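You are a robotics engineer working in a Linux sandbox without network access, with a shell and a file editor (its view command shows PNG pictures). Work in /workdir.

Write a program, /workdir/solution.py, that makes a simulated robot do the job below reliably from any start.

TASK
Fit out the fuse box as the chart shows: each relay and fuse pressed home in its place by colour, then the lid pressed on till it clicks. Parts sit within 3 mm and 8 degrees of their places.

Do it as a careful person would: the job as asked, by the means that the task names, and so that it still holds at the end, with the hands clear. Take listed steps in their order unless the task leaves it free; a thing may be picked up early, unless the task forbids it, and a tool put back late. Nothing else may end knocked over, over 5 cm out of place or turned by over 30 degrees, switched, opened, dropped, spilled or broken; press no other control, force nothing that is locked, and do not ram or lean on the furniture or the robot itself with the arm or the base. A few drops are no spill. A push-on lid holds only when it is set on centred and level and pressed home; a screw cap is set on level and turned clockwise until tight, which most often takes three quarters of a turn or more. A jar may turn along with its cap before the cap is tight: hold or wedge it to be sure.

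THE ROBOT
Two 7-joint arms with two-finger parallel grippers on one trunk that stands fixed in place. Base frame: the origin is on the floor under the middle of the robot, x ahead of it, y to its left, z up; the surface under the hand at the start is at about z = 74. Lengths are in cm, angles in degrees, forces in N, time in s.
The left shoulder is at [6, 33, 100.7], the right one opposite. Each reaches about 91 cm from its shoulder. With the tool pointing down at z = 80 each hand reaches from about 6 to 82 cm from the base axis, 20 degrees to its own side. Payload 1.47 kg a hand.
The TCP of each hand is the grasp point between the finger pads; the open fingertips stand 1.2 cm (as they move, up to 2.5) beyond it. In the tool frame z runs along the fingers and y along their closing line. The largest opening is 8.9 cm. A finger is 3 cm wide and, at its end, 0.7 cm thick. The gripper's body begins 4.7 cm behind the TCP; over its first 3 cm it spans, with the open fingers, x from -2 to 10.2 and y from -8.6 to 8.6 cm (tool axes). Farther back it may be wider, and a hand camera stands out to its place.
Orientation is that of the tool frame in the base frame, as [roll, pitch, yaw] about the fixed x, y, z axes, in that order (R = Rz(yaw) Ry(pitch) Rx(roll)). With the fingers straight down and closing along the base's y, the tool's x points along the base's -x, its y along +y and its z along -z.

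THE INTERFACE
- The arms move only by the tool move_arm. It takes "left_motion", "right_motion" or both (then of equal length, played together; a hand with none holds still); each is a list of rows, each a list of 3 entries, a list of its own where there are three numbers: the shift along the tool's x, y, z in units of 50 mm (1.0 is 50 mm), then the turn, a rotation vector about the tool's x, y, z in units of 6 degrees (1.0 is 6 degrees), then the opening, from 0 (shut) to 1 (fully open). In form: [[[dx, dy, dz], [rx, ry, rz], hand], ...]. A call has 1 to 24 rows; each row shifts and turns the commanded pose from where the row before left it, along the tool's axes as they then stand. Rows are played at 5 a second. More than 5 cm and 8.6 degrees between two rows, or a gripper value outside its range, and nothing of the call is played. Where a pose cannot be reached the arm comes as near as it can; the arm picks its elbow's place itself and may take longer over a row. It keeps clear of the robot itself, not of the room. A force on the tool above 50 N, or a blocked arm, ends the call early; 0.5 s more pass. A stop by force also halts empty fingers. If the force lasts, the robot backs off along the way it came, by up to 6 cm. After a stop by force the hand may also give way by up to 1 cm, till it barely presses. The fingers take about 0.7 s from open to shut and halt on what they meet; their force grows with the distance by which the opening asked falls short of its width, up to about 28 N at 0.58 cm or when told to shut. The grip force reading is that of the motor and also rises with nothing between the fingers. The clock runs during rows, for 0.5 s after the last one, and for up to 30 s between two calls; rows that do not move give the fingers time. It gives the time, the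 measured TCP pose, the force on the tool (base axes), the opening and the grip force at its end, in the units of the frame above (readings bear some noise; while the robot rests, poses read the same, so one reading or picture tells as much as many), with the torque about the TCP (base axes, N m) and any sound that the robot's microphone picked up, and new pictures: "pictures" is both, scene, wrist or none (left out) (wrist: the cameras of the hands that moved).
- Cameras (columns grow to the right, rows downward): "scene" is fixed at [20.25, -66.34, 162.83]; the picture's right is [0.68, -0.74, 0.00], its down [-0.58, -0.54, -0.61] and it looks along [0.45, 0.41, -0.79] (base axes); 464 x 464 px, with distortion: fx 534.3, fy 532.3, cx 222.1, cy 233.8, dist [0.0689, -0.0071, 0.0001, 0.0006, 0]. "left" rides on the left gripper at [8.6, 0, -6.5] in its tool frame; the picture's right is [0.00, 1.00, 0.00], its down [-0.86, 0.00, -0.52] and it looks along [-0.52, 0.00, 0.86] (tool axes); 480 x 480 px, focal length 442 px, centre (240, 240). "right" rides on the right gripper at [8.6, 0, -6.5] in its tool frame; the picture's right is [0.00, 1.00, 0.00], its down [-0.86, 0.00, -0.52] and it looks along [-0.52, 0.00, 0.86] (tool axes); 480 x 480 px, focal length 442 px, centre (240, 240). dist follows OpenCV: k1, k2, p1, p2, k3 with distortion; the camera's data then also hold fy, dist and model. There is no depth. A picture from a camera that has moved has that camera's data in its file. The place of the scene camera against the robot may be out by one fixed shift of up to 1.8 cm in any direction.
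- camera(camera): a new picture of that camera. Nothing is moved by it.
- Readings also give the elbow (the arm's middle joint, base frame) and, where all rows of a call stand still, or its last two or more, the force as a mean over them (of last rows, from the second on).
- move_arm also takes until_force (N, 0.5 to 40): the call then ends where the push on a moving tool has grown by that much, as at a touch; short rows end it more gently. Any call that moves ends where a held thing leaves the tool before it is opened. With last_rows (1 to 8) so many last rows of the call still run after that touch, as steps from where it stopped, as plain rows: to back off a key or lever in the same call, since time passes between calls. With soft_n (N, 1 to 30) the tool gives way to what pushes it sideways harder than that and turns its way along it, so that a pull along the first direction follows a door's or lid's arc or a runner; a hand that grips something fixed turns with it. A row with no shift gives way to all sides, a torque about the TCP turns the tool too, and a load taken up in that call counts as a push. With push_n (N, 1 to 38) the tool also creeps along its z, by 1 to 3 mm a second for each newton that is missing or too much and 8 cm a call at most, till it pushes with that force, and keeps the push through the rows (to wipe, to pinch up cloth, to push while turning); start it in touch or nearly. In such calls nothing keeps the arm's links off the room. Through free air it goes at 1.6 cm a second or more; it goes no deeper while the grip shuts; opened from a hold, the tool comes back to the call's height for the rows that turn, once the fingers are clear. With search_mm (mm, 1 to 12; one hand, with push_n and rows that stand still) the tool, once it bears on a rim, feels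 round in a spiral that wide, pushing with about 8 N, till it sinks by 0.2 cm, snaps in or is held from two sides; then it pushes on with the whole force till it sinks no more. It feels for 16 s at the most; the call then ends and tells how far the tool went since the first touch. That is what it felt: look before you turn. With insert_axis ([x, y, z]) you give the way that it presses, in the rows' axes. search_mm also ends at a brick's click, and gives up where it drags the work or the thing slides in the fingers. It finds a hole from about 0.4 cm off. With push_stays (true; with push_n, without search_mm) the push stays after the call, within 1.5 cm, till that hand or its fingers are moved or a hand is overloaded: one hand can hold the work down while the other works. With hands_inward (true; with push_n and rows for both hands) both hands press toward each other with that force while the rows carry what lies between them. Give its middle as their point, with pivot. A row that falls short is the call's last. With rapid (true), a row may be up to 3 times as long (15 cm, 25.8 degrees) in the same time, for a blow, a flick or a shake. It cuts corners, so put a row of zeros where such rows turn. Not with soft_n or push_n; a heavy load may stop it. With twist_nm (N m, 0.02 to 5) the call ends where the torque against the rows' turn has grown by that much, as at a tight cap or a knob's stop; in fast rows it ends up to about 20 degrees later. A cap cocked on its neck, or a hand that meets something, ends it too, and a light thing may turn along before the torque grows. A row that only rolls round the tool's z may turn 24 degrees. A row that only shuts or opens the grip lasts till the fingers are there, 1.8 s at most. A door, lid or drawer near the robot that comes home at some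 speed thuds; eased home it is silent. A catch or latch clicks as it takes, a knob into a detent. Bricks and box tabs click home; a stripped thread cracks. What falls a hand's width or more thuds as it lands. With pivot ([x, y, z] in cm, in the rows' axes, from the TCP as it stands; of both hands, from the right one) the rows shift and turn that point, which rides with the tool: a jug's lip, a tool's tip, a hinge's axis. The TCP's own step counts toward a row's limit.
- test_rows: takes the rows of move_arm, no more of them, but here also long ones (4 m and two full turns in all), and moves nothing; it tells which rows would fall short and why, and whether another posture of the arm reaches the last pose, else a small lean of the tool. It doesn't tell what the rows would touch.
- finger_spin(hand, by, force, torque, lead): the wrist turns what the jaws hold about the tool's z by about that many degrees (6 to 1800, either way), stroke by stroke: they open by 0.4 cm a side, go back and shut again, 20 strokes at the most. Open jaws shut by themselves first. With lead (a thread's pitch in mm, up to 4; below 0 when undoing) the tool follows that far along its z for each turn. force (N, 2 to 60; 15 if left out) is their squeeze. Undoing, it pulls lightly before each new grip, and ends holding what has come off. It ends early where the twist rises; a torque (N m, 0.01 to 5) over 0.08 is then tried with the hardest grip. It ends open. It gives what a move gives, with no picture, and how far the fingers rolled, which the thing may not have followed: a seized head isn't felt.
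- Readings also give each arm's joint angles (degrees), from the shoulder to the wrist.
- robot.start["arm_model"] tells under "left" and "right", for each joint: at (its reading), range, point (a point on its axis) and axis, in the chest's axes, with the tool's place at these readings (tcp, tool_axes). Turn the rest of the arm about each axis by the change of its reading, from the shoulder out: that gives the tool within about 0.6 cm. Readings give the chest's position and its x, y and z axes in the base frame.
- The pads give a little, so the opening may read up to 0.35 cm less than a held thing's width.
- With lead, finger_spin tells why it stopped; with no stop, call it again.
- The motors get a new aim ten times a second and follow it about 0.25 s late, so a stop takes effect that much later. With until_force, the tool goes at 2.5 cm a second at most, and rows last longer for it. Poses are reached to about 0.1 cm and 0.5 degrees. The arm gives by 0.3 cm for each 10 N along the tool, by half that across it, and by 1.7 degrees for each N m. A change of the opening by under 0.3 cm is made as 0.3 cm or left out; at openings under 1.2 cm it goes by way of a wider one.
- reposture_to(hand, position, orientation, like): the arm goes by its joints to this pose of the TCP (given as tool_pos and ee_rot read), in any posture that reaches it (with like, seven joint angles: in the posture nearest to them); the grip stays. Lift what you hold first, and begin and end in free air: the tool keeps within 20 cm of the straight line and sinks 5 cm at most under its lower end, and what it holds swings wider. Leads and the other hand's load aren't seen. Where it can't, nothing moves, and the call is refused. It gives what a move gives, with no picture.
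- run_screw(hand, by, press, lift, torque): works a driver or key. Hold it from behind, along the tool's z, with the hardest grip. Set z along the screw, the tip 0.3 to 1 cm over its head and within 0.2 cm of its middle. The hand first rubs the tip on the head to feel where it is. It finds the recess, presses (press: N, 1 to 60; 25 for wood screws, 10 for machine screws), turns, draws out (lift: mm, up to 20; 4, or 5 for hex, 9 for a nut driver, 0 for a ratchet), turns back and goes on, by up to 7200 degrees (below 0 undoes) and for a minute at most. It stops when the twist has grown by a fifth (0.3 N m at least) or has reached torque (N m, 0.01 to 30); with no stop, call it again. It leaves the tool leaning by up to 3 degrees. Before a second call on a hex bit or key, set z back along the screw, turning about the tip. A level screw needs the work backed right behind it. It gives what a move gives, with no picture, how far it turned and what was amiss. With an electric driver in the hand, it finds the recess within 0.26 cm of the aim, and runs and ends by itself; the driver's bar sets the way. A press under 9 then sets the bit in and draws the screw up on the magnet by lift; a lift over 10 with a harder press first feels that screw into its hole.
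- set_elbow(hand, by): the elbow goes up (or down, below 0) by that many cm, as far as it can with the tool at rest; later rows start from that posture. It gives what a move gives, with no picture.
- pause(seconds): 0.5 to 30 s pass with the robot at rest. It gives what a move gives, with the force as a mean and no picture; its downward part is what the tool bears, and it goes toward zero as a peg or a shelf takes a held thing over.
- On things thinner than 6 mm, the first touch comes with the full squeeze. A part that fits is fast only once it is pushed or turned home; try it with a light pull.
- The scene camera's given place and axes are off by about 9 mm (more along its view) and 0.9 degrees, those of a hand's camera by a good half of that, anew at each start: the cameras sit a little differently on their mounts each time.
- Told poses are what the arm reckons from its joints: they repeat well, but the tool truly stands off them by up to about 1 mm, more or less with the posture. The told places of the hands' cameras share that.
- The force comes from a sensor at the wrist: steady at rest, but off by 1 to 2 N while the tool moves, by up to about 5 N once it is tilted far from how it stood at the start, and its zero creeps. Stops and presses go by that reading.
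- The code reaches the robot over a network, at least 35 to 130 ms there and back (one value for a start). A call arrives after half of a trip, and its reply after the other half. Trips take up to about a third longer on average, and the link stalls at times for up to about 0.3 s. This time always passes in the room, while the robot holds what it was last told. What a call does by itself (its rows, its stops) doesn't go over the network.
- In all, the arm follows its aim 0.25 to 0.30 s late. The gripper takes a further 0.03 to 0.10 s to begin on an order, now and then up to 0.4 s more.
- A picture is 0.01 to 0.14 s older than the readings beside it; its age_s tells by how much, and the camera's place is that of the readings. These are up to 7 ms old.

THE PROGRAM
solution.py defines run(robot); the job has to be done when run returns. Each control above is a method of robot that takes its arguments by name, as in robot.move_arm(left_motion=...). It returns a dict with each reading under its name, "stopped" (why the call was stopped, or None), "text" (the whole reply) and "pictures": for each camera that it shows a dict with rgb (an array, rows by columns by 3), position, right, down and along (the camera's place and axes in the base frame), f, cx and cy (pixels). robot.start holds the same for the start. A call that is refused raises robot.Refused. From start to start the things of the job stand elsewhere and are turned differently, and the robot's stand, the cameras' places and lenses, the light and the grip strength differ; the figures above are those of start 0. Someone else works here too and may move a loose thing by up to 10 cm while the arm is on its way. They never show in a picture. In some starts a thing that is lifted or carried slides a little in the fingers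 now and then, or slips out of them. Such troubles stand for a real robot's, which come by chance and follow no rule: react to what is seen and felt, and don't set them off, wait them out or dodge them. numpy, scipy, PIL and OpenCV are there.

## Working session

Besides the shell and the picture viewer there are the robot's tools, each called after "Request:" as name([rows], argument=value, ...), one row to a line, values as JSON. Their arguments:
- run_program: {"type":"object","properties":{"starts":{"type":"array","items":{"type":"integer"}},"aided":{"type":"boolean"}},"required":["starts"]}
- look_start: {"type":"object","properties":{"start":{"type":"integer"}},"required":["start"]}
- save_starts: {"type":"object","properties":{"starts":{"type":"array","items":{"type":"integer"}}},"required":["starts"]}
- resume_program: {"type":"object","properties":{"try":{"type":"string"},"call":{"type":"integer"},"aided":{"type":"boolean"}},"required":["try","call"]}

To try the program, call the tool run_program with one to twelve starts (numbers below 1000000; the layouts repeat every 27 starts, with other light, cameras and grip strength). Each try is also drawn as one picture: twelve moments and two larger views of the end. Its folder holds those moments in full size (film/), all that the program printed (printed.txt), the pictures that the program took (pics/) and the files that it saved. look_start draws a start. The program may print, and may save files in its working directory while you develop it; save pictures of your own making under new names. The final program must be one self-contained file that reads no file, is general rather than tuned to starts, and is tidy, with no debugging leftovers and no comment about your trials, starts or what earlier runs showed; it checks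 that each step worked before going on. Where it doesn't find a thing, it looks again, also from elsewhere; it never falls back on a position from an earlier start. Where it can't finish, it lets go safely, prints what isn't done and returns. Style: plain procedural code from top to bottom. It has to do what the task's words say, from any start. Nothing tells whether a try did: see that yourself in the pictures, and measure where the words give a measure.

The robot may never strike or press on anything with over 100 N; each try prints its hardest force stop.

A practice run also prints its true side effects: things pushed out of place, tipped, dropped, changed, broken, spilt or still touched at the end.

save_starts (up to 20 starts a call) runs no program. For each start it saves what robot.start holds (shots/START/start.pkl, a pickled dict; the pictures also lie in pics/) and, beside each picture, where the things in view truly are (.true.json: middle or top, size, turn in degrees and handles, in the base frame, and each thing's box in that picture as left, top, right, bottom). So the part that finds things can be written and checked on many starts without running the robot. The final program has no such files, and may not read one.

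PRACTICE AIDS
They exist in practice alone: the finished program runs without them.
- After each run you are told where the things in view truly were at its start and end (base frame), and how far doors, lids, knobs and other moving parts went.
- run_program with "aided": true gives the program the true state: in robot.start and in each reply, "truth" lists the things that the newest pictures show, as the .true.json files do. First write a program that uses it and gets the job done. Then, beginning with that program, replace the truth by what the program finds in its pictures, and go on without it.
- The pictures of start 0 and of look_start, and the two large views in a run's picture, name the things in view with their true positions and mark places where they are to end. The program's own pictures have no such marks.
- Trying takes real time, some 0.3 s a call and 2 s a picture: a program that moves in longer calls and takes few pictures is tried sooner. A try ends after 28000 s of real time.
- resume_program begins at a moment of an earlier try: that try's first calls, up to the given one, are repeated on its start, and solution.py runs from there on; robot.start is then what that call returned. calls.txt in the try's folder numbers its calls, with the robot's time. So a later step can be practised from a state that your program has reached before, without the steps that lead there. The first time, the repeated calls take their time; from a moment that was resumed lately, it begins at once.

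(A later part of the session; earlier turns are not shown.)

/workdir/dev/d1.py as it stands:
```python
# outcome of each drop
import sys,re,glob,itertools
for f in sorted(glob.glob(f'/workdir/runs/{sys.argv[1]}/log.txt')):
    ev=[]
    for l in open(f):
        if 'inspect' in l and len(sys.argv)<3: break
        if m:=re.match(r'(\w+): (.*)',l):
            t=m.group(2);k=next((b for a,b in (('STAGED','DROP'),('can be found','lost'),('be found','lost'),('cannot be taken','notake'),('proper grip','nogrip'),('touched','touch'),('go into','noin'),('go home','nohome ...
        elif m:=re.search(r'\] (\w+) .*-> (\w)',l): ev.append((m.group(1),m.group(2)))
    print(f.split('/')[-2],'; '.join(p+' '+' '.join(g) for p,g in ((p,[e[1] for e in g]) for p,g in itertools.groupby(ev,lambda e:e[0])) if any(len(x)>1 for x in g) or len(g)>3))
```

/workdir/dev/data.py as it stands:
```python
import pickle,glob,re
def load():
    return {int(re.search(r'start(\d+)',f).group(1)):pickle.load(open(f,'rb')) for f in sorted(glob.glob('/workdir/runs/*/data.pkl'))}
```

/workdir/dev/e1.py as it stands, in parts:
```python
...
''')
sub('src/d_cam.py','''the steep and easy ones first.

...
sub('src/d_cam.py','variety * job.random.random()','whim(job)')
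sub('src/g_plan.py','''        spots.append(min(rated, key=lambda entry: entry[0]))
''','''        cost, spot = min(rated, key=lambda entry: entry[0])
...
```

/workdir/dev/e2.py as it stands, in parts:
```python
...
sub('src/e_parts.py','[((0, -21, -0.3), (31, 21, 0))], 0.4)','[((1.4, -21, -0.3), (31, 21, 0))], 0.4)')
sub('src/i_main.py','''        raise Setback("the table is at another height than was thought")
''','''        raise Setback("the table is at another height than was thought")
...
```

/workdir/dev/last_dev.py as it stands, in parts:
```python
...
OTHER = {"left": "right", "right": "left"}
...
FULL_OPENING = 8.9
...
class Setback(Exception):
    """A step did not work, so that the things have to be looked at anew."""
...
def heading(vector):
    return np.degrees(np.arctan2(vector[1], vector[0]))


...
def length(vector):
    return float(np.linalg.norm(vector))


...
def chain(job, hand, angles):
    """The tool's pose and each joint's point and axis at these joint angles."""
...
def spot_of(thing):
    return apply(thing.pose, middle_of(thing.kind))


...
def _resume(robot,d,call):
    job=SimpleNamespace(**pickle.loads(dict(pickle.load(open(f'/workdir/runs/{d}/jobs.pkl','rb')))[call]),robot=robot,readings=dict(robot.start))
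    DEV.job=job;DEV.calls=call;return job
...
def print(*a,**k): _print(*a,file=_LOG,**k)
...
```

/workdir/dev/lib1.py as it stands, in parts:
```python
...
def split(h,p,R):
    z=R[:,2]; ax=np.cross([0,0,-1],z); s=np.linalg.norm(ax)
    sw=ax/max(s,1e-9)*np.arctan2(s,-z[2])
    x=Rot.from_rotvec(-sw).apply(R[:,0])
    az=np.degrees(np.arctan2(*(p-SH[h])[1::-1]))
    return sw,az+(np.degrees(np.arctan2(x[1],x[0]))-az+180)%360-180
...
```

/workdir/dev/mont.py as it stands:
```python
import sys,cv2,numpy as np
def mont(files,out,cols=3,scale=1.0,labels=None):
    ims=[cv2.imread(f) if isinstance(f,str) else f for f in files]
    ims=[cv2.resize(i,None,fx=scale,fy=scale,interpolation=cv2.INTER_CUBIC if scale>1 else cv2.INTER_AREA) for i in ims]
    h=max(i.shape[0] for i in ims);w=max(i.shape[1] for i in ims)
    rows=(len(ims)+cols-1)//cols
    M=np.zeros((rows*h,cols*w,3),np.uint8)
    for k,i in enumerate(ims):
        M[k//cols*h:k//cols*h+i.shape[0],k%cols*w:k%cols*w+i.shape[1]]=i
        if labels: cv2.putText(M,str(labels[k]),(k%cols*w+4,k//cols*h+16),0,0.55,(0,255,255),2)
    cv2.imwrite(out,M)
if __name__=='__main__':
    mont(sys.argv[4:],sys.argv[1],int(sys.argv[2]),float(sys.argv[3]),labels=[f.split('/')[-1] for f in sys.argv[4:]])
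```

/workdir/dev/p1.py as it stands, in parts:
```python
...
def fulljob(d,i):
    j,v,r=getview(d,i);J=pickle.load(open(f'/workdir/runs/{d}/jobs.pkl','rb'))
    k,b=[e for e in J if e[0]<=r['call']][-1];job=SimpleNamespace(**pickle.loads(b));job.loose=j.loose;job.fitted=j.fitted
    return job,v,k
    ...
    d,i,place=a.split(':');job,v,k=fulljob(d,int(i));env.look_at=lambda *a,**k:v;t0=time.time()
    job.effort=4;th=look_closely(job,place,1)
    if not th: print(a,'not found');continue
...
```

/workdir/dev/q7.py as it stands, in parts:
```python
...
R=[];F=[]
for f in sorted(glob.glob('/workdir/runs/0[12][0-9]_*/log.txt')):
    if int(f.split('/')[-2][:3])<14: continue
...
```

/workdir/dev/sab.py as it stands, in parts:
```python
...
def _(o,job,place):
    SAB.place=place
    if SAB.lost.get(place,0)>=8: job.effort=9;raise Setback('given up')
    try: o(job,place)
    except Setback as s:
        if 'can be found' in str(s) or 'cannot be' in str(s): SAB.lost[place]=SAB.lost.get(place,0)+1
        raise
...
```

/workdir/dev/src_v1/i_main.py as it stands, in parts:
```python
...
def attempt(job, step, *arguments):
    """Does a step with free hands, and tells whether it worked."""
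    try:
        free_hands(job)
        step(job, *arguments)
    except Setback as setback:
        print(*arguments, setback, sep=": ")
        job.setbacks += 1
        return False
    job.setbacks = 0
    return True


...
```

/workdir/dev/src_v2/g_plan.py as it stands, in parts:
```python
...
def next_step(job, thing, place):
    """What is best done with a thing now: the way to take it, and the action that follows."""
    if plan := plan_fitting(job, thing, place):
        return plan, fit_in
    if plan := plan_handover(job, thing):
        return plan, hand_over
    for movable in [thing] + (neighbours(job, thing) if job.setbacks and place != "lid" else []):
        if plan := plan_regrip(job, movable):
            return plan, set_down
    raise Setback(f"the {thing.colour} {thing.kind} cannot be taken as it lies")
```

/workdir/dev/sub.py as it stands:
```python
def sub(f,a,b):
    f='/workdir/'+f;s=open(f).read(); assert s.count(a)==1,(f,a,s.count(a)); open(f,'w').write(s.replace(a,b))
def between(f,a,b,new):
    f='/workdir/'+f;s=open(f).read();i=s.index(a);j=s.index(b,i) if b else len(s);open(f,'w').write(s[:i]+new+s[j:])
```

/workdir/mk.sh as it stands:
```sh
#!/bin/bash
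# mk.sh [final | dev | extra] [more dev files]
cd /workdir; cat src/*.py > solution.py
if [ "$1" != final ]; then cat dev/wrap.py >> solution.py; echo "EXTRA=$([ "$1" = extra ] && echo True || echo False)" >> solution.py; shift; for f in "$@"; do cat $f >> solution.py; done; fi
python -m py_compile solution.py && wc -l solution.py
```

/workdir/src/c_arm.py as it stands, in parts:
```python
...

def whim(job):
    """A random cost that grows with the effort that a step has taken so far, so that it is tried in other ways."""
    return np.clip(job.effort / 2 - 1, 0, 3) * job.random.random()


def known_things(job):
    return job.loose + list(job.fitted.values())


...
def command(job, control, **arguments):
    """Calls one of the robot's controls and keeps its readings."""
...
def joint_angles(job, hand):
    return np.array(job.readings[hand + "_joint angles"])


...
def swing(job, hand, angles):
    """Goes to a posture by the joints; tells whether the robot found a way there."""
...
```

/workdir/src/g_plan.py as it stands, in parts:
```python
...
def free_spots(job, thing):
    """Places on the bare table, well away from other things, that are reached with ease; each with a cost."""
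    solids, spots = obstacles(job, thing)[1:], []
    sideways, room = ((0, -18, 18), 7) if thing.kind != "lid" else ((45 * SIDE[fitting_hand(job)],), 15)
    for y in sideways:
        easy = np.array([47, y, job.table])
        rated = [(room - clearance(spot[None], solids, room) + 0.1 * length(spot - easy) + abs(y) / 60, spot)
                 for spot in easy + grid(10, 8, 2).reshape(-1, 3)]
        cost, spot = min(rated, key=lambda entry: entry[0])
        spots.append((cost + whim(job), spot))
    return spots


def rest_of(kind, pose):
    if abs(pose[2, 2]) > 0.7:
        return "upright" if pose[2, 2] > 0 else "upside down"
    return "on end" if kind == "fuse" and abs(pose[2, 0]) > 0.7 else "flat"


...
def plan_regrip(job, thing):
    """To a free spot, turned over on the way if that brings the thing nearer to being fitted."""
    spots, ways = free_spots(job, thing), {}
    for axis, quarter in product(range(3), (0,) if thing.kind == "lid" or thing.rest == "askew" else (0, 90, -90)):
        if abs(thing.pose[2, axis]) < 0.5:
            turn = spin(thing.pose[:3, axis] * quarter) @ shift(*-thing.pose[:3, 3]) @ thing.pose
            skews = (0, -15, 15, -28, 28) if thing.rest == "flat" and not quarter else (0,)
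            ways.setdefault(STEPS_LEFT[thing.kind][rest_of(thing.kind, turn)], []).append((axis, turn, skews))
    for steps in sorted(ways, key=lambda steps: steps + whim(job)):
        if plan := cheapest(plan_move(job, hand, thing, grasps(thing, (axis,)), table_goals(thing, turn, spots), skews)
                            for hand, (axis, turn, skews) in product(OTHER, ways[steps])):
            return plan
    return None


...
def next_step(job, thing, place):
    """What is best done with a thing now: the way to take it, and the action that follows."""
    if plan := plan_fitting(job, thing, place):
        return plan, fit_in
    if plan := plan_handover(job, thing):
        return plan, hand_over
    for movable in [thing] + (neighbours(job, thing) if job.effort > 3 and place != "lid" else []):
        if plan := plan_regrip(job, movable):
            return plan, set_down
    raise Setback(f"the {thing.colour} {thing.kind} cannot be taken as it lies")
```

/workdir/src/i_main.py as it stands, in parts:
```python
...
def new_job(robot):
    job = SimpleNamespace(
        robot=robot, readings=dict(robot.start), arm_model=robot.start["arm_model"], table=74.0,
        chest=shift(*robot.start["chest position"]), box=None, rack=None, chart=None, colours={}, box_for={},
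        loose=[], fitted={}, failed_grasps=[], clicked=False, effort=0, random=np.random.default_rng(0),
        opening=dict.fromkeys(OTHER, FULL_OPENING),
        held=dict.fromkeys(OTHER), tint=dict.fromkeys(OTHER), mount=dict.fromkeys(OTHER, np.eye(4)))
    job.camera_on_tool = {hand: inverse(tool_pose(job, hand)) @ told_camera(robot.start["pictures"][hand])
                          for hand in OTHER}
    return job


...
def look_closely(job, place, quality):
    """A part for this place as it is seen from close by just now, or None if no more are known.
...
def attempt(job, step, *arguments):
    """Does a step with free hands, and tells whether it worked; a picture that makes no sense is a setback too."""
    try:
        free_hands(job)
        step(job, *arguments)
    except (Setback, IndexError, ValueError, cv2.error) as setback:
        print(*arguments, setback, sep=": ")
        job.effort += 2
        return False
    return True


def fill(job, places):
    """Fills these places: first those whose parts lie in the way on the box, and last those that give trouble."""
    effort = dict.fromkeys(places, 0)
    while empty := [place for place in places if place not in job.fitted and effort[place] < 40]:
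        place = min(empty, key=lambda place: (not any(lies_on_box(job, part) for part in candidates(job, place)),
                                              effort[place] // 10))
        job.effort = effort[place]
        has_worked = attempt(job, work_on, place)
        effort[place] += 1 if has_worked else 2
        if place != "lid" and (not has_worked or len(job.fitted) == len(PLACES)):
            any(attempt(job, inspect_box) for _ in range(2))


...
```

```bash
cd /workdir/dev; cat > q9.py <<'E'
from env import *
import re
for f in sorted(glob.glob('/workdir/runs/0[12][0-9]_*/log.txt')):
    if int(f.split('/')[-2][:3])<19: continue
    job=None
    for l in open(f):
        if 'refused' in l and (m:=re.search(r'reposture_to (\w+) \[(.*?)\] \[(.*?)\]',l)):
            job=job or SimpleNamespace(**pickle.loads(pickle.load(open(f.replace('log.txt','jobs.pkl'),'rb'))[0][1]))
            h=m[1];a,b=(np.array(m[i].split(),float) for i in(2,3))
            if np.abs(a-b).max()<15: continue
            P=np.array([chain(job,h,q)[0] for q in np.linspace(a,b,31)]);X=P[:,:3,3];Ln=np.linspace(X[0],X[-1],31)
            D=np.linalg.norm(X[:,None]-Ln,axis=2)
            print(f.split('/')[-2],h[0],(b-a).astype(int),'len %.0f seg %.1f frac %.1f sink %.1f'%(length(X[0]-X[-1]),D.min(1).max(),D.diagonal().max(),X[[0,-1],2].min()-X[:,2].min()))
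E
python q9.py
```

```text
019_start41 l [  -4    8    3   -4   78    1 -248] len 10 seg 1.9 frac 1.9 sink 0.6
019_start41 l [   0    8   -1   -1   71   -3 -239] len 10 seg 1.8 frac 2.0 sink 0.4
019_start41 r [  3  18  -6 -30 -42  15  35] len 13 seg 1.0 frac 1.4 sink 0.1
019_start44 l [ -25   -4   10   12   77   -3 -191] len 4 seg 1.6 frac 2.1 sink 0.6
019_start44 l [ -15    4    5    1   79    0 -168] len 4 seg 1.8 frac 2.2 sink 0.7
019_start53 l [ -14   -1   10    8   78   -2 -225] len 6 seg 1.6 frac 2.1 sink 0.7
019_start53 l [ -10   -2    6   10   71   -5 -216] len 6 seg 1.4 frac 2.1 sink 0.7
020_start21 r [  7 -12  -1  19   0  -7 -38] len 9 seg 0.3 frac 0.3 sink 0.0
020_start21 l [ -17  -16   13   29   77   -8 -202] len 10 seg 1.5 frac 2.3 sink 0.2
022_start27 r [   5  -31   12   60   95  -16 -274] len 32 seg 5.9 frac 6.1 sink 0.0
022_start27 r [   6  -24   11   51   89  -19 -268] len 29 seg 5.3 frac 5.7 sink 0.0
022_start27 r [   2   -6   15   35   79  -24 -262] len 24 seg 4.4 frac 4.7 sink 0.0
022_start28 r [ -24  -57   -7   95   46  -10 -227] len 33 seg 2.9 frac 3.8 sink 0.0
022_start28 r [ 3 -3  3  8 -1 -5 32] len 6 seg 0.1 frac 0.1 sink 0.0
022_start29 r [  14  -29    5   62   92  -46 -201] len 20 seg 10.5 frac 10.8 sink 0.0
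022_start29 r [ 26   6 -22 -25 -74  35 183] len 7 seg 5.3 frac 5.4 sink 0.0
022_start29 r [ -14   14   16  -37   31   41 -182] len 2 seg 2.1 frac 2.8 sink 0.0
022_start31 r [-9  4  0 -8  0  4 42] len 10 seg 0.2 frac 0.2 sink 0.0
022_start34 l [ -21  -14   12   27   77   -7 -197] len 8 seg 1.8 frac 2.1 sink 0.4
023_start109 r [  -9    9    6  -26   17   22 -182] len 2 seg 0.5 frac 0.7 sink 0.0
023_start110 l [ -39  -29   12   52   77  -17 -247] len 22 seg 0.9 frac 1.9 sink 0.0
023_start110 l [ -35  -32    8   54   71  -19 -239] len 22 seg 1.0 frac 1.9 sink 0.0
023_start116 l [  -6    7    4   -3   77    1 -221] len 9 seg 1.9 frac 1.9 sink 0.6
023_start116 l [  -2    7    0    0   70   -3 -211] len 9 seg 1.8 frac 1.9 sink 0.4
023_start117 l [ -16    5   10    0   77    1 -211] len 6 seg 2.0 frac 2.0 sink 0.8
023_start117 l [ -12    4    6    3   71   -3 -201] len 6 seg 2.0 frac 2.1 sink 0.6
023_start117 l [  6   2   3   4  39   1 -84] len 11 seg 0.2 frac 0.4 sink 0.0
023_start118 r [-37  12   2 -21   9   6 135] len 33 seg 2.7 frac 2.7 sink 0.0
023_start118 l [ -16  -13   12   20   64   14 -111] len 13 seg 1.7 frac 2.0 sink 0.7
023_start120 r [  -9    7    7  -22   17   20 -182] len 2 seg 0.4 frac 0.6 sink 0.0
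024_start109 r [ -31  -56   -1   99   50   -8 -236] len 33 seg 3.4 frac 3.9 sink 0.0
024_start109 l [ 20   0 -11 -11 -22  19  11] len 9 seg 0.7 frac 1.0 sink 0.1
025_start109 r [ 65  76   1 -73   0  -4  53] len 65 seg 14.7 frac 15.3 sink 0.0
025_start20 r [  5  -4  32   4  -1 -10 -88] len 29 seg 2.1 frac 2.1 sink 0.0
026_start122 l [  -1    8    0   -4   78    1 -248] len 10 seg 1.9 frac 1.9 sink 0.6
026_start122 l [  -8    8    7   -1   71   -3 -238] len 10 seg 1.8 frac 1.9 sink 0.4
026_start123 r [  -8   24    2  -45   65   36 -172] len 2 seg 4.9 frac 5.1 sink 0.0
026_start125 l [ -25   -4   11   12   77   -3 -192] len 3 seg 1.7 frac 2.1 sink 0.6
026_start125 l [ -22    4   12    1   77    0 -168] len 4 seg 1.7 frac 2.1 sink 0.7
026_start127 r [ -20   -9    3   21   50  -11 -186] len 8 seg 0.9 frac 2.0 sink 0.0
026_start127 r [ -17  -11    1   23   47  -13 -181] len 7 seg 0.9 frac 1.9 sink 0.0
026_start130 l [101  82  -8 -79 -19  10 -27] len 76 seg 20.5 frac 21.6 sink 0.0
```

```bash
cd /workdir/dev; grep 'R4' ../runs/026_start132/log.txt | cut -c1-150; python - <<'E'
from sub import *
between('src/c_arm.py','def swing(job','def travel','''def swing(job, hand, last):
    """Goes to a posture by the joints, in stages so short that the robot takes no detour; tells whether it could."""
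    first = joint_angles(job, hand)
    for angles in np.linspace(first, last, int(np.abs(last - first).max() / 55) + 2)[1:]:
        pose = chain(job, hand, angles)[0]
        try:
            reply = command(job, "reposture_to", hand=hand, position=pose[:3, 3].tolist(), like=angles.tolist(),
                            orientation=Rotation.from_matrix(pose[:3, :3]).as_euler("xyz", degrees=True).tolist())
        except Refusal:
            return False
        if reply["stopped"]:
            raise Setback(reply["stopped"])
    return True


''')
E
```

```text
[482 c262] R4 brown flat [72.47 19.26 75.4 ]  -> set_down right cost 4.6 tilt 50 open 4.0 cpu 1 v35 k258
[517 c281] R4 brown upright [45.05  0.09 76.43]  -> fit_in right cost 0.6 tilt 0 open 4.0 cpu 0 v36 k277
R4: the right hand has no proper grip on the brown relay
[548 c300] R4 brown upside down [50.11 -2.96 75.27]  -> set_down left cost 4.5 tilt 55 open 4.0 cpu 8 v39 k292
[588 c316] R4 brown flat [44.89  0.02 75.4 ]  -> set_down right cost 6.4 tilt -25 open 4.0 cpu 3 v40 k313
R4: a thing slipped out of the fingers
[627 c337] R4 brown flat [40.71 -3.86 75.4 ]  -> set_down left cost 1.5 tilt -0 open 4.0 cpu 4 v43 k331
[662 c354] R4 brown flat [44.9  -0.08 75.4 ]  -> set_down left cost 2.1 tilt 0 open 4.0 cpu 3 v44 k350
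[694 c371] R4 brown flat [43.15 18.03 75.4 ]  -> set_down left cost 1.3 tilt 0 open 4.0 cpu 2 v45 k368
[723 c384] R4 brown flat [45.02 -0.01 75.4 ]  -> set_down right cost 9.1 tilt -35 open 4.0 cpu 2 v46 k381
[1179 c638] R4 brown upright [43.01 17.88 76.43]  -> fit_in right cost 0.6 tilt 0 open 4.0 cpu 0 v59 k634
```

```bash
cd /workdir/dev; python - <<'E'
from sub import *
between('src/c_arm.py','def whim(job','def known_things','''def whim(job, tries):
    """A random cost that grows with the tries that a step has taken, so that it is tried in other ways."""
    return np.clip(tries - 1, 0, 3) * job.random.random()


''')
sub('src/d_cam.py','whim(job)','whim(job, job.setbacks)')
sub('src/g_plan.py','cost + whim(job)','cost + whim(job, job.effort / 2)')
sub('src/g_plan.py','steps + whim(job)','steps + whim(job, job.setbacks)')
sub('src/g_plan.py','if job.effort > 3 and place','if job.setbacks and place')
sub('src/i_main.py','''clicked=False, effort=0, random=np.random.default_rng(0),
        opening=dict.fromkeys(OTHER, FULL_OPENING),
''','''clicked=False, setbacks=0, effort=0,
        random=np.random.default_rng(0), opening=dict.fromkeys(OTHER, FULL_OPENING),
''')
sub('src/i_main.py','job.effort += 2','job.setbacks += 1')
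sub('src/i_main.py','''        effort[place] += 1 if has_worked else 2
''','''        effort[place] += 1 if has_worked else 2
        if has_worked:
            job.setbacks = 0
''')
E
sed -i 's/job.effort=9/job.setbacks=9/' sab.py; sed -i 's/job.effort=4/job.effort=0;job.setbacks=1/' p1.py
cat > q10.py <<'E'
from p1 import *
for i in (43,44,45,46):
    job,v,k=fulljob('026_start132',i);env.look_at=lambda *a,**k:v;job.effort=job.setbacks=0
    th=look_closely(job,'R4',1);p,a=next_step(job,th,'R4');print(i,spot_of(th),round(heading(th.pose[:,2])),p.hand,round(p.cost,1),rest_of('relay',p.goal),p.goal[:3,3])
E
python q10.py; grep -h '\] R. .*->' ../runs/026_*/log.txt | awk '{k=$3; if(k!=p){printf "\n%s ",k}; p=k; printf "%s ", substr($5,1,3)}' | cut -d' ' -f2- | sort | uniq -c
```

```text
43 [40.71 -3.86 75.4 ] 101 left 4.5 upright [45.   -0.   75.15]
44 [44.9  -0.08 75.4 ] -179 left 6.7 upright [45.   -0.   75.15]
45 [43.15 18.03 75.4 ] -179 right 5.5 upright [45.   -0.   75.15]
46 [45.02 -0.01 75.4 ] -179 left 6.7 upright [45.    0.   75.15]
      1 
      1 fla fla fla upr 
     21 fla fla upr 
      1 fla fla upr fla upr 
     17 fla upr 
      1 fla upr ups fla fla fla fla fla upr 
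      7 upr 
```

```bash
cd /workdir; ./mk.sh dev
```

```text
1822 solution.py
```

Request:
run_program(starts=[133,134,135,136,137,138,139,140,141,142,143,151])

```text
start 133: the program ran to its end; ended at 1422 s after 844 calls; force stops 0; side effects: none; picture: runs/029_start133/film.png
truly, at the start (base frame, cm): green fuse middle [64.2, 3.5, 76.1], turned 90.0 degrees; blue fuse middle [68.8, -0.1, 76.1], turned 90.0 degrees; yellow fuse middle [64.2, 10.7, 76.1], turned 90.0 degrees; red fuse middle [68.8, 3.5, 76.1], turned 90.0 degrees; orange fuse middle [57.5, -19.6, 74.4], turned -145.0 degrees; orange fuse middle [68.8, 10.7, 76.1], turned 90.0 degrees; green fuse middle [52.1, -9.9, 74.4], turned -101.0 degrees; blue fuse middle [68.8, -10.2, 74.8], turned 99.0 degrees; yellow fuse middle [62.3, -10.2, 74.4], turned 14.0 degrees; black relay middle [79.7, -1.7, 75.4], turned -132.0 degrees; grey relay middle [75.4, 15.6, 75.4], turned 128.0 degrees; white relay middle [85.8, -13.7, 75.4], turned -23.0 degrees; brown relay middle [86.1, 2.4, 75.4], turned 74.0 degrees; fuse box lid middle [75.7, -63.7, 77.1], turned -128.0 degrees
truly, at the end (base frame, cm): orange fuse middle [68.6, -32.2, 78.9], turned -90.0 degrees; fuse box lid middle [73.0, -25.0, 80.3], turned -90.0 degrees
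fitted 14 real 1012 cpu 80

start 134: the program ran to its end; ended at 1270 s after 723 calls; force stops 0; side effects: none; picture: runs/029_start134/film.png
truly, at the start (base frame, cm): green fuse middle [54.2, 13.5, 76.1], turned 90.0 degrees; blue fuse middle [58.8, 9.9, 76.1], turned 90.0 degrees; yellow fuse middle [48.1, 28.2, 74.4], turned 84.0 degrees; red fuse middle [58.8, 13.5, 76.1], turned 90.0 degrees; orange fuse middle [47.2, -1.7, 74.4], turned 19.0 degrees; orange fuse middle [65.4, 28.0, 74.4], turned 36.0 degrees; green fuse middle [49.2, 3.2, 74.4], turned -83.0 degrees; blue fuse middle [58.8, 6.3, 76.1], turned 90.0 degrees; yellow fuse middle [44.9, 10.9, 74.4], turned -118.0 degrees; black relay middle [67.7, 9.9, 75.9], turned 113.0 degrees; grey relay middle [80.5, 17.7, 75.4], turned -170.0 degrees; white relay middle [66.3, 3.1, 75.4], turned -23.0 degrees; brown relay middle [70.8, 17.7, 75.9], turned 69.0 degrees; fuse box lid middle [73.1, -48.6, 77.1], turned -138.0 degrees; purple fuse middle [58.8, 17.1, 76.1], turned 90.0 degrees; fuse chart middle [85.1, -12.3, 87.3], turned -88.0 degrees
truly, at the end (base frame, cm): orange fuse middle [58.6, -22.2, 78.9], turned 90.0 degrees; fuse box lid middle [63.0, -15.0, 80.3], turned -90.0 degrees
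fitted 14 real 992 cpu 163

start 135: the program ran to its end; ended at 1030 s after 602 calls; force stops 0; side effects: none; picture: runs/029_start135/film.png
truly, at the start (base frame, cm): green fuse middle [54.2, 8.5, 76.1], turned 90.0 degrees; blue fuse middle [58.8, 4.9, 76.1], turned 90.0 degrees; yellow fuse middle [54.2, 15.7, 76.1], turned 90.0 degrees; red fuse middle [58.8, 8.5, 76.1], turned 90.0 degrees; orange fuse middle [49.1, -3.5, 74.4], turned 70.0 degrees; orange fuse middle [59.7, 15.7, 76.1], turned 90.0 degrees; green fuse middle [54.2, 4.9, 76.1], turned 90.0 degrees; blue fuse middle [58.8, 1.3, 76.1], turned 90.0 degrees; yellow fuse middle [54.2, 12.1, 76.1], turned 90.0 degrees; black relay middle [68.3, -2.4, 75.4], turned -80.0 degrees; grey relay middle [80.8, 17.8, 75.4], turned -15.0 degrees; white relay middle [75.3, -7.1, 75.4], turned -174.0 degrees; brown relay middle [75.6, 5.2, 75.4], turned 64.0 degrees; fuse box lid middle [59.7, -49.2, 77.1], turned 142.0 degrees; purple fuse middle [58.8, 12.1, 76.1], turned 90.0 degrees; fuse chart middle [91.4, -24.8, 87.3], turned -99.0 degrees
truly, at the end (base frame, cm): red fuse middle [58.6, -23.6, 78.9], turned 90.0 degrees; fuse box lid middle [63.0, -20.0, 80.3], turned -90.0 degrees
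fitted 14 real 761 cpu 51

start 136: the program ran to its end; ended at 1338 s after 790 calls; force stops 0; side effects: none; picture: runs/029_start136/film.png
truly, at the start (base frame, cm): green fuse middle [54.2, 8.5, 76.1], turned 90.0 degrees; blue fuse middle [58.8, 4.9, 76.1], turned 90.0 degrees; yellow fuse middle [39.1, 6.8, 74.4], turned 97.0 degrees; red fuse middle [58.8, 8.5, 76.1], turned 90.0 degrees; orange fuse middle [44.2, -8.4, 74.4], turned 177.0 degrees; orange fuse middle [66.5, 21.9, 74.4], turned -112.0 degrees; green fuse middle [51.2, -2.4, 74.4], turned 89.0 degrees; blue fuse middle [58.8, 1.3, 76.1], turned 90.0 degrees; yellow fuse middle [44.2, 12.7, 74.4], turned -67.0 degrees; black relay middle [71.1, 2.7, 75.4], turned 101.0 degrees; grey relay middle [76.1, 18.1, 75.4], turned -135.0 degrees; white relay middle [64.9, 0.3, 75.4], turned -167.0 degrees; brown relay middle [69.4, 9.1, 75.4], turned -73.0 degrees; fuse box lid middle [52.9, -59.7, 77.1], turned 86.0 degrees; purple fuse middle [58.8, 12.1, 76.1], turned 90.0 degrees
truly, at the end (base frame, cm): red fuse middle [58.6, -23.6, 78.9], turned 90.0 degrees; fuse box lid middle [63.0, -20.0, 80.3], turned -90.0 degrees
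fitted 14 real 957 cpu 65

start 137: the program ran to its end; ended at 1180 s after 699 calls; force stops 0; side effects: none; picture: runs/029_start137/film.png
truly, at the start (base frame, cm): green fuse middle [54.2, 8.5, 76.1], turned 90.0 degrees; blue fuse middle [58.8, 4.9, 76.1], turned 90.0 degrees; yellow fuse middle [56.8, 20.8, 74.4], turned 93.0 degrees; red fuse middle [58.8, 8.5, 76.1], turned 90.0 degrees; orange fuse middle [43.3, -16.1, 74.4], turned -118.0 degrees; orange fuse middle [75.1, 8.4, 74.4], turned -126.0 degrees; green fuse middle [54.2, 4.9, 76.1], turned 90.0 degrees; blue fuse middle [57.6, -5.0, 74.6], turned 100.0 degrees; yellow fuse middle [54.2, 12.1, 76.1], turned 90.0 degrees; black relay middle [68.3, 4.4, 75.4], turned -45.0 degrees; grey relay middle [81.7, 19.7, 75.4], turned -78.0 degrees; white relay middle [72.5, -0.9, 75.4], turned -1.0 degrees; brown relay middle [72.8, 15.8, 75.4], turned 100.0 degrees; fuse box lid middle [68.5, -47.9, 77.1], turned 163.0 degrees; purple fuse middle [58.8, 12.1, 76.1], turned 90.0 degrees
truly, at the end (base frame, cm): red fuse middle [58.6, -23.6, 78.9], turned 90.0 degrees; fuse box lid middle [63.0, -20.0, 80.3], turned -90.0 degrees
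fitted 14 real 842 cpu 60

start 138: the program ran to its end; ended at 1260 s after 749 calls; force stops 0; side effects: none; picture: runs/029_start138/film.png
truly, at the start (base frame, cm): green fuse middle [59.2, 13.5, 76.1], turned 90.0 degrees; blue fuse middle [63.8, 9.9, 76.1], turned 90.0 degrees; yellow fuse middle [44.7, 19.0, 74.4], turned 36.0 degrees; red fuse middle [63.8, 13.5, 76.1], turned 90.0 degrees; orange fuse middle [45.8, -5.5, 74.4], turned 117.0 degrees; orange fuse middle [73.3, 22.2, 74.4], turned -78.0 degrees; green fuse middle [59.2, 9.9, 76.1], turned 90.0 degrees; blue fuse middle [63.0, 2.5, 74.4], turned 176.0 degrees; yellow fuse middle [59.2, 17.1, 76.1], turned 90.0 degrees; black relay middle [74.9, 10.2, 75.4], turned 167.0 degrees; grey relay middle [79.2, 20.2, 75.4], turned -11.0 degrees; white relay middle [81.3, -0.9, 75.4], turned -32.0 degrees; brown relay middle [71.3, 15.9, 75.9], turned 72.0 degrees; fuse box lid middle [59.2, -44.9, 77.1], turned -64.0 degrees; purple fuse middle [63.8, 17.1, 76.1], turned 90.0 degrees
truly, at the end (base frame, cm): red fuse middle [63.6, -18.6, 78.9], turned 90.0 degrees; fuse box lid middle [68.0, -15.0, 80.3], turned 90.0 degrees
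fitted 14 real 904 cpu 71

start 139: the program ran to its end; ended at 901 s after 554 calls; force stops 0; side effects: none; picture: runs/029_start139/film.png
truly, at the start (base frame, cm): green fuse middle [54.2, -1.5, 76.1], turned 90.0 degrees; blue fuse middle [58.8, -5.1, 76.1], turned 90.0 degrees; yellow fuse middle [55.1, 13.7, 74.4], turned 126.0 degrees; red fuse middle [58.8, -1.5, 76.1], turned 90.0 degrees; orange fuse middle [45.6, -10.4, 74.4], turned -55.0 degrees; orange fuse middle [58.8, 5.7, 76.1], turned 90.0 degrees; green fuse middle [54.2, -5.1, 76.1], turned 90.0 degrees; blue fuse middle [58.8, -8.7, 76.1], turned 90.0 degrees; yellow fuse middle [33.2, -4.7, 74.4], turned -57.0 degrees; black relay middle [79.8, -13.9, 75.4], turned -3.0 degrees; grey relay middle [61.5, 15.5, 75.4], turned -20.0 degrees; white relay middle [67.7, -7.5, 75.4], turned -49.0 degrees; brown relay middle [66.0, 2.7, 75.4], turned -93.0 degrees; fuse box lid middle [53.0, -64.7, 77.1], turned -117.0 degrees; purple fuse middle [58.8, 2.1, 76.1], turned 90.0 degrees
truly, at the end (base frame, cm): yellow fuse middle [62.6, -35.4, 78.9], turned 90.0 degrees; red fuse middle [58.6, -33.6, 78.9], turned 90.0 degrees; fuse box lid middle [63.0, -30.0, 80.3], turned -90.0 degrees
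fitted 14 real 671 cpu 43

start 140: the program ran to its end; ended at 1111 s after 671 calls; force stops 0; side effects: none; picture: runs/029_start140/film.png
truly, at the start (base frame, cm): green fuse middle [59.2, 3.5, 76.1], turned 90.0 degrees; blue fuse middle [63.8, -0.1, 76.1], turned 90.0 degrees; yellow fuse middle [59.2, 10.7, 76.1], turned 90.0 degrees; red fuse middle [69.6, 1.4, 74.4], turned -74.0 degrees; orange fuse middle [58.9, -12.5, 74.8], turned 170.0 degrees; orange fuse middle [63.8, 10.7, 76.1], turned 90.0 degrees; green fuse middle [50.3, -12.8, 74.4], turned -73.0 degrees; blue fuse middle [53.4, -20.3, 74.4], turned 130.0 degrees; yellow fuse middle [42.2, 4.0, 74.4], turned 166.0 degrees; black relay middle [76.5, -0.8, 75.4], turned -26.0 degrees; grey relay middle [70.8, 10.3, 75.4], turned 57.0 degrees; white relay middle [76.2, -7.3, 75.4], turned 119.0 degrees; brown relay middle [81.7, 8.9, 75.4], turned 51.0 degrees; fuse box lid middle [78.7, -54.0, 77.1], turned -114.0 degrees; purple fuse middle [63.8, 7.1, 76.1], turned 90.0 degrees
truly, at the end (base frame, cm): orange fuse middle [63.6, -32.2, 78.9], turned 90.0 degrees; fuse box lid middle [68.0, -25.0, 80.3], turned -90.0 degrees
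fitted 14 real 793 cpu 54

start 141: the program ran to its end; ended at 1061 s after 596 calls; force stops 0; side effects: none; picture: runs/029_start141/film.png
truly, at the start (base frame, cm): green fuse middle [42.3, 18.6, 74.4], turned -171.0 degrees; blue fuse middle [63.8, 14.9, 76.1], turned 90.0 degrees; yellow fuse middle [59.2, 25.7, 76.1], turned 90.0 degrees; red fuse middle [63.8, 18.5, 76.1], turned 90.0 degrees; orange fuse middle [53.1, 6.7, 74.4], turned 49.0 degrees; orange fuse middle [63.8, 25.7, 76.1], turned 90.0 degrees; green fuse middle [59.2, 14.9, 76.1], turned 90.0 degrees; blue fuse middle [63.8, 11.3, 76.1], turned 90.0 degrees; yellow fuse middle [52.2, 29.4, 74.4], turned 141.0 degrees; black relay middle [73.8, 15.1, 75.9], turned 52.0 degrees; grey relay middle [66.2, 33.4, 75.4], turned 63.0 degrees; white relay middle [76.0, 7.9, 75.4], turned 13.0 degrees; brown relay middle [81.2, 14.0, 75.4], turned -111.0 degrees; fuse box lid middle [66.3, -48.7, 77.1], turned -131.0 degrees; purple fuse middle [63.8, 22.1, 76.1], turned 90.0 degrees
truly, at the end (base frame, cm): orange fuse middle [63.6, -17.2, 78.9], turned 90.0 degrees; fuse box lid middle [68.0, -10.0, 80.3], turned -90.0 degrees
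fitted 14 real 765 cpu 48

start 142: the program ran to its end; ended at 1136 s after 668 calls; force stops 0; side effects: none; picture: runs/029_start142/film.png
truly, at the start (base frame, cm): green fuse middle [44.2, 3.2, 74.4], turned 117.0 degrees; blue fuse middle [58.8, 14.9, 76.1], turned 90.0 degrees; yellow fuse middle [54.2, 25.7, 76.1], turned 90.0 degrees; red fuse middle [68.5, 16.3, 74.4], turned 16.0 degrees; orange fuse middle [48.8, -6.4, 74.4], turned -176.0 degrees; orange fuse middle [66.7, 28.6, 74.4], turned 142.0 degrees; green fuse middle [50.9, 0.3, 74.4], turned -40.0 degrees; blue fuse middle [61.2, 4.1, 75.0], turned 28.0 degrees; yellow fuse middle [54.2, 22.1, 76.1], turned 90.0 degrees; black relay middle [80.0, 4.5, 75.4], turned 56.0 degrees; grey relay middle [68.3, 22.9, 75.9], turned 83.0 degrees; white relay middle [81.4, -3.1, 75.4], turned -5.0 degrees; brown relay middle [73.0, 9.7, 75.4], turned 158.0 degrees; fuse box lid middle [58.1, -41.6, 77.1], turned -166.0 degrees; purple fuse middle [58.8, 22.1, 76.1], turned 90.0 degrees
truly, at the end (base frame, cm): red fuse middle [58.6, -13.6, 78.9], turned 90.0 degrees; fuse box lid middle [63.0, -10.0, 80.3], turned -90.0 degrees
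fitted 14 real 818 cpu 52

start 143: the program ran to its end; ended at 1023 s after 619 calls; force stops 0; side effects: none; picture: runs/029_start143/film.png
truly, at the start (base frame, cm): green fuse middle [54.2, 8.5, 76.1], turned 90.0 degrees; blue fuse middle [58.8, 4.9, 76.1], turned 90.0 degrees; yellow fuse middle [41.1, 14.3, 74.4], turned -120.0 degrees; red fuse middle [58.8, 8.5, 76.1], turned 90.0 degrees; orange fuse middle [48.4, -9.2, 74.4], turned 174.0 degrees; orange fuse middle [64.2, 21.5, 74.4], turned 30.0 degrees; green fuse middle [54.2, 4.9, 76.1], turned 90.0 degrees; blue fuse middle [58.8, 1.3, 76.1], turned 90.0 degrees; yellow fuse middle [52.9, 23.4, 74.4], turned 2.0 degrees; black relay middle [74.2, 7.5, 75.4], turned -74.0 degrees; grey relay middle [70.3, 15.7, 75.4], turned 105.0 degrees; white relay middle [78.3, -13.6, 75.4], turned 76.0 degrees; brown relay middle [80.0, 2.3, 75.4], turned 165.0 degrees; fuse box lid middle [62.0, -50.8, 77.1], turned -51.0 degrees; purple fuse middle [58.8, 12.1, 76.1], turned 90.0 degrees
truly, at the end (base frame, cm): red fuse middle [58.6, -23.6, 78.9], turned 90.0 degrees; fuse box lid middle [63.0, -20.0, 80.3], turned 90.0 degrees
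fitted 14 real 749 cpu 51

start 151: the program ran to its end; ended at 929 s after 552 calls; force stops 0; side effects: none; picture: runs/029_start151/film.png
truly, at the start (base frame, cm): green fuse middle [43.9, 0.5, 74.4], turned -103.0 degrees; blue fuse middle [58.8, -0.1, 76.1], turned 90.0 degrees; yellow fuse middle [50.6, 16.3, 74.4], turned 7.0 degrees; red fuse middle [58.8, 3.5, 76.1], turned 90.0 degrees; orange fuse middle [39.3, -10.6, 74.4], turned 94.0 degrees; orange fuse middle [58.8, 10.7, 76.1], turned 90.0 degrees; green fuse middle [54.2, -0.1, 76.1], turned 90.0 degrees; blue fuse middle [60.2, -10.4, 74.9], turned 90.0 degrees; yellow fuse middle [35.0, -3.9, 74.4], turned 10.0 degrees; black relay middle [76.3, -3.6, 75.9], turned 116.0 degrees; grey relay middle [61.5, 17.9, 75.4], turned 6.0 degrees; white relay middle [67.9, -7.1, 75.9], turned 96.0 degrees; brown relay middle [65.2, 0.9, 75.9], turned 112.0 degrees; fuse box lid middle [60.3, -63.4, 77.1], turned -98.0 degrees; purple fuse middle [58.8, 7.1, 76.1], turned 90.0 degrees
truly, at the end (base frame, cm): red fuse middle [58.6, -28.6, 78.9], turned 90.0 degrees; fuse box lid middle [63.0, -25.0, 80.3], turned 90.0 degrees
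fitted 14 real 709 cpu 46
```

```bash
cd /workdir; ./mk.sh final; cd dev; python d1.py '029_*' all; grep -h 'refused\|passed its' ../runs/029_*/log.txt | cut -c1-220
```

```text
1738 solution.py
029_start133 R1 s nogrip s s f; F8 s touch s nogrip s h; F5 s h SLIP s h
029_start134 R1 s nogrip s nogrip s nogrip s nogrip f noway
029_start135 R3 s s SLIP s f
029_start136 R2 s s nogrip s f; R3 s SLIP s f; F6 h SLIP h; F2 f SLIP f; F3 h SLIP h
029_start137 R2 s s f SLIP f
029_start138 R1 s s f nogrip s f; F8 s nogrip s nogrip s nogrip s nogrip s h
029_start139 
029_start140 F4 s SLIP s h
029_start141 R1 f nogrip s f
029_start142 F2 s touch s touch s h
029_start143 
029_start151 
```

```bash
cd /workdir/dev; grep -A2 'R1' ../runs/029_start134/log.txt | cut -c1-170; grep -A2 'F8 blue' ../runs/029_start138/log.txt | cut -c1-170; cat insp.py
```

```text
[186 c126] R1 black askew [ 68.37 -10.13  81.82]  -> set_down right cost 0.8 tilt -0 open 4.7 cpu 1 v26 k116
[196 c130]     closed right 0.0 22.2 [0.2, 0.0, 0.2]
R1: the right hand has no proper grip on the black relay
[203 c136] inspect 1 0 v27
[207 c139] R1 black askew [68.31 -9.89 81.61]  -> set_down right cost 1.0 tilt -0 open 4.6 cpu 1 v28 k136
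[216 c143]     closed right 0.0 22.8 [0.2, 0.0, 0.0]
R1: the right hand has no proper grip on the black relay
[223 c149] inspect 1 0 v29
[227 c153] R1 black askew [68.28 -9.86 81.6 ]  -> set_down right cost 1.9 tilt -0 open 4.6 cpu 1 v30 k149
[238 c158]     closed right 0.0 15.0 [0.1, 0.1, 0.0]
R1: the right hand has no proper grip on the black relay
[245 c164] inspect 1 0 v31
[267 c172] R1 black askew [ 68.72 -19.66  80.59]  -> set_down right cost 1.6 tilt 0 open 4.9 cpu 1 v33 k164
[292 c179]     closed right 0.0 19.1 [0.4, -0.2, 0.2]
R1: the right hand has no proper grip on the black relay
[304 c187] inspect 1 0 v34
[450 c253] R1 black upright [67.79  9.94 76.43]  -> fit_in left cost 2.8 tilt 30 open 4.0 cpu 1 v48 k187
[463 c260]     closed left 2.8 27.5 [0.3, -0.9, 0.6]
R1: the left hand has no clear way
[476 c267]     move_arm {'until_force': 3} stopped in row 7 (left hand): the force on the tool changed by as much | heard None F 1 []
[486 c275] inspect 1 0 v49
--
[1196 c680] R1 black upright [ 46.91 -17.99  76.43]  -> fit_in right cost 0.6 tilt 0 open 4.0 cpu 0 v67 k675
[1205 c685]     closed right 2.8 27.9 [0.3, 0.0, 0.5]
[1221 c691]     move_arm {'push_n': 30, 'search_mm': 4} stopped in row 10 (right hand): it sank and bears again, or is held fr | heard snap F 1 [[-0.18, 0.11, -1.09]]
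[687 c424] F8 blue flat [63.55  2.39 74.41]  -> set_down right cost 5.5 tilt 10 open 4.7 cpu 4 v39 k418
[708 c432]     closed right 2.17 28.0 [3.6, 0.2, 1.0]
F8: the right hand has no proper grip on the blue fuse
--
[724 c442] F8 blue flat [63.38  2.36 74.41]  -> set_down left cost 5.8 tilt -10 open 4.7 cpu 4 v41 k437
[739 c449]     closed left 2.17 27.9 [5.8, -0.8, 1.8]
F8: the left hand has no proper grip on the blue fuse
--
[764 c464] F8 blue flat [63.33  2.38 74.41]  -> set_down left cost 6.8 tilt 10 open 5.3 cpu 4 v43 k458
[777 c469]     move_arm {} None | heard None F 9 []
[777 c469]     closed left 2.2 27.9 [7.8, 2.0, 4.2]
--
[802 c485] F8 blue flat [63.43  2.52 74.41]  -> set_down right cost 6.2 tilt 10 open 4.7 cpu 4 v45 k478
[823 c494]     closed right 2.2 27.7 [0.9, -0.8, 5.3]
F8: the right hand has no proper grip on the blue fuse
--
[835 c504] F8 blue flat [63.05  2.47 74.41]  -> set_down left cost 8.2 tilt -10 open 4.7 cpu 4 v47 k499
[852 c512]     closed left 3.46 28.1 [-0.5, 0.3, 1.0]
[873 c525] F8 blue flat [46.99  4.09 74.41]  -> hand_over left cost 3.8 tilt -0 open 4.1 cpu 0 v48 k520
[882 c530]     closed left 2.93 27.4 [-0.4, 0.0, 0.6]
[896 c538]     closed right 0.87 27.1 [-0.9, 1.7, 0.6]
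# insp.py pattern: the picture of the fitted box before the lid goes on
from env import *
I=[];L=[]
for d in sorted(glob.glob('/workdir/runs/'+sys.argv[1])):
    d=d.split('/')[-1];V=runviews(d);i=max(i for i,r in enumerate(V) if 'inspect_box' in r['where']);job,v,r=getview(d,i)
    px=project(v,apply(job.box_for[v.hand]@shift(0,0,2.3),grid(7,10.5,.06)))[::-1,::-1]
    I.append(np.clip(255*(sample(v.rgb,px)/255)**.7,0,255).astype(np.uint8)[...,::-1].copy());L.append(d[4:])
mont(I,'/workdir/v/a.png',4,1,L)
```

```bash
cd /workdir && ls && wc -l src/*.py && cat mk.sh && ls dev && ls -d */ | head -50
```

```text
__pycache__
dev
mk.sh
pics
runs
shots
solution.py
src
start0
v
   72 src/a_head.py
   94 src/b_geom.py
  268 src/c_arm.py
  187 src/d_cam.py
  430 src/e_parts.py
   92 src/f_box.py
  195 src/g_plan.py
  191 src/h_hand.py
  209 src/i_main.py
 1738 total
#!/bin/bash
# mk.sh [final | dev | extra] [more dev files]
cd /workdir; cat src/*.py > solution.py
if [ "$1" != final ]; then cat dev/wrap.py >> solution.py; echo "EXTRA=$([ "$1" = extra ] && echo True || echo False)" >> solution.py; shift; for f in "$@"; do cat $f >> solution.py; done; fi
python -m py_compile solution.py && wc -l solution.py
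ba0.py
ba1.py
col.py
collect.py
cut.py
d1.py
d2.py
d3.py
data.py
drops.pkl
e1.py
e10.py
e11.py
e12.py
e2.py
e3.py
e4.py
e5.py
e6.py
e7.py
e8.py
e9.py
env.py
fv.py
insp.py
last_dev.py
lg.py
lib0.py
lib1.py
m2.py
meas.py
mock.py
mont.py
p1.py
probe.py
q1.py
q10.py
q11.py
q2.py
q3.py
q4.py
q5.py
q6.py
q7.py
q8.py
q9.py
r0.py
r1.py
r2.py
r3.py
res.py
sab.py
sab2.py
src_v1
src_v2
src_v3
sub.py
sv.py
t1.py
t2.py
t3.py
t4.py
t5.py
truth.py
v1.py
v2.py
v3.py
wrap.py
x0.py
x1.py
x2.py
__pycache__/
dev/
pics/
runs/
shots/
src/
start0/
v/
```

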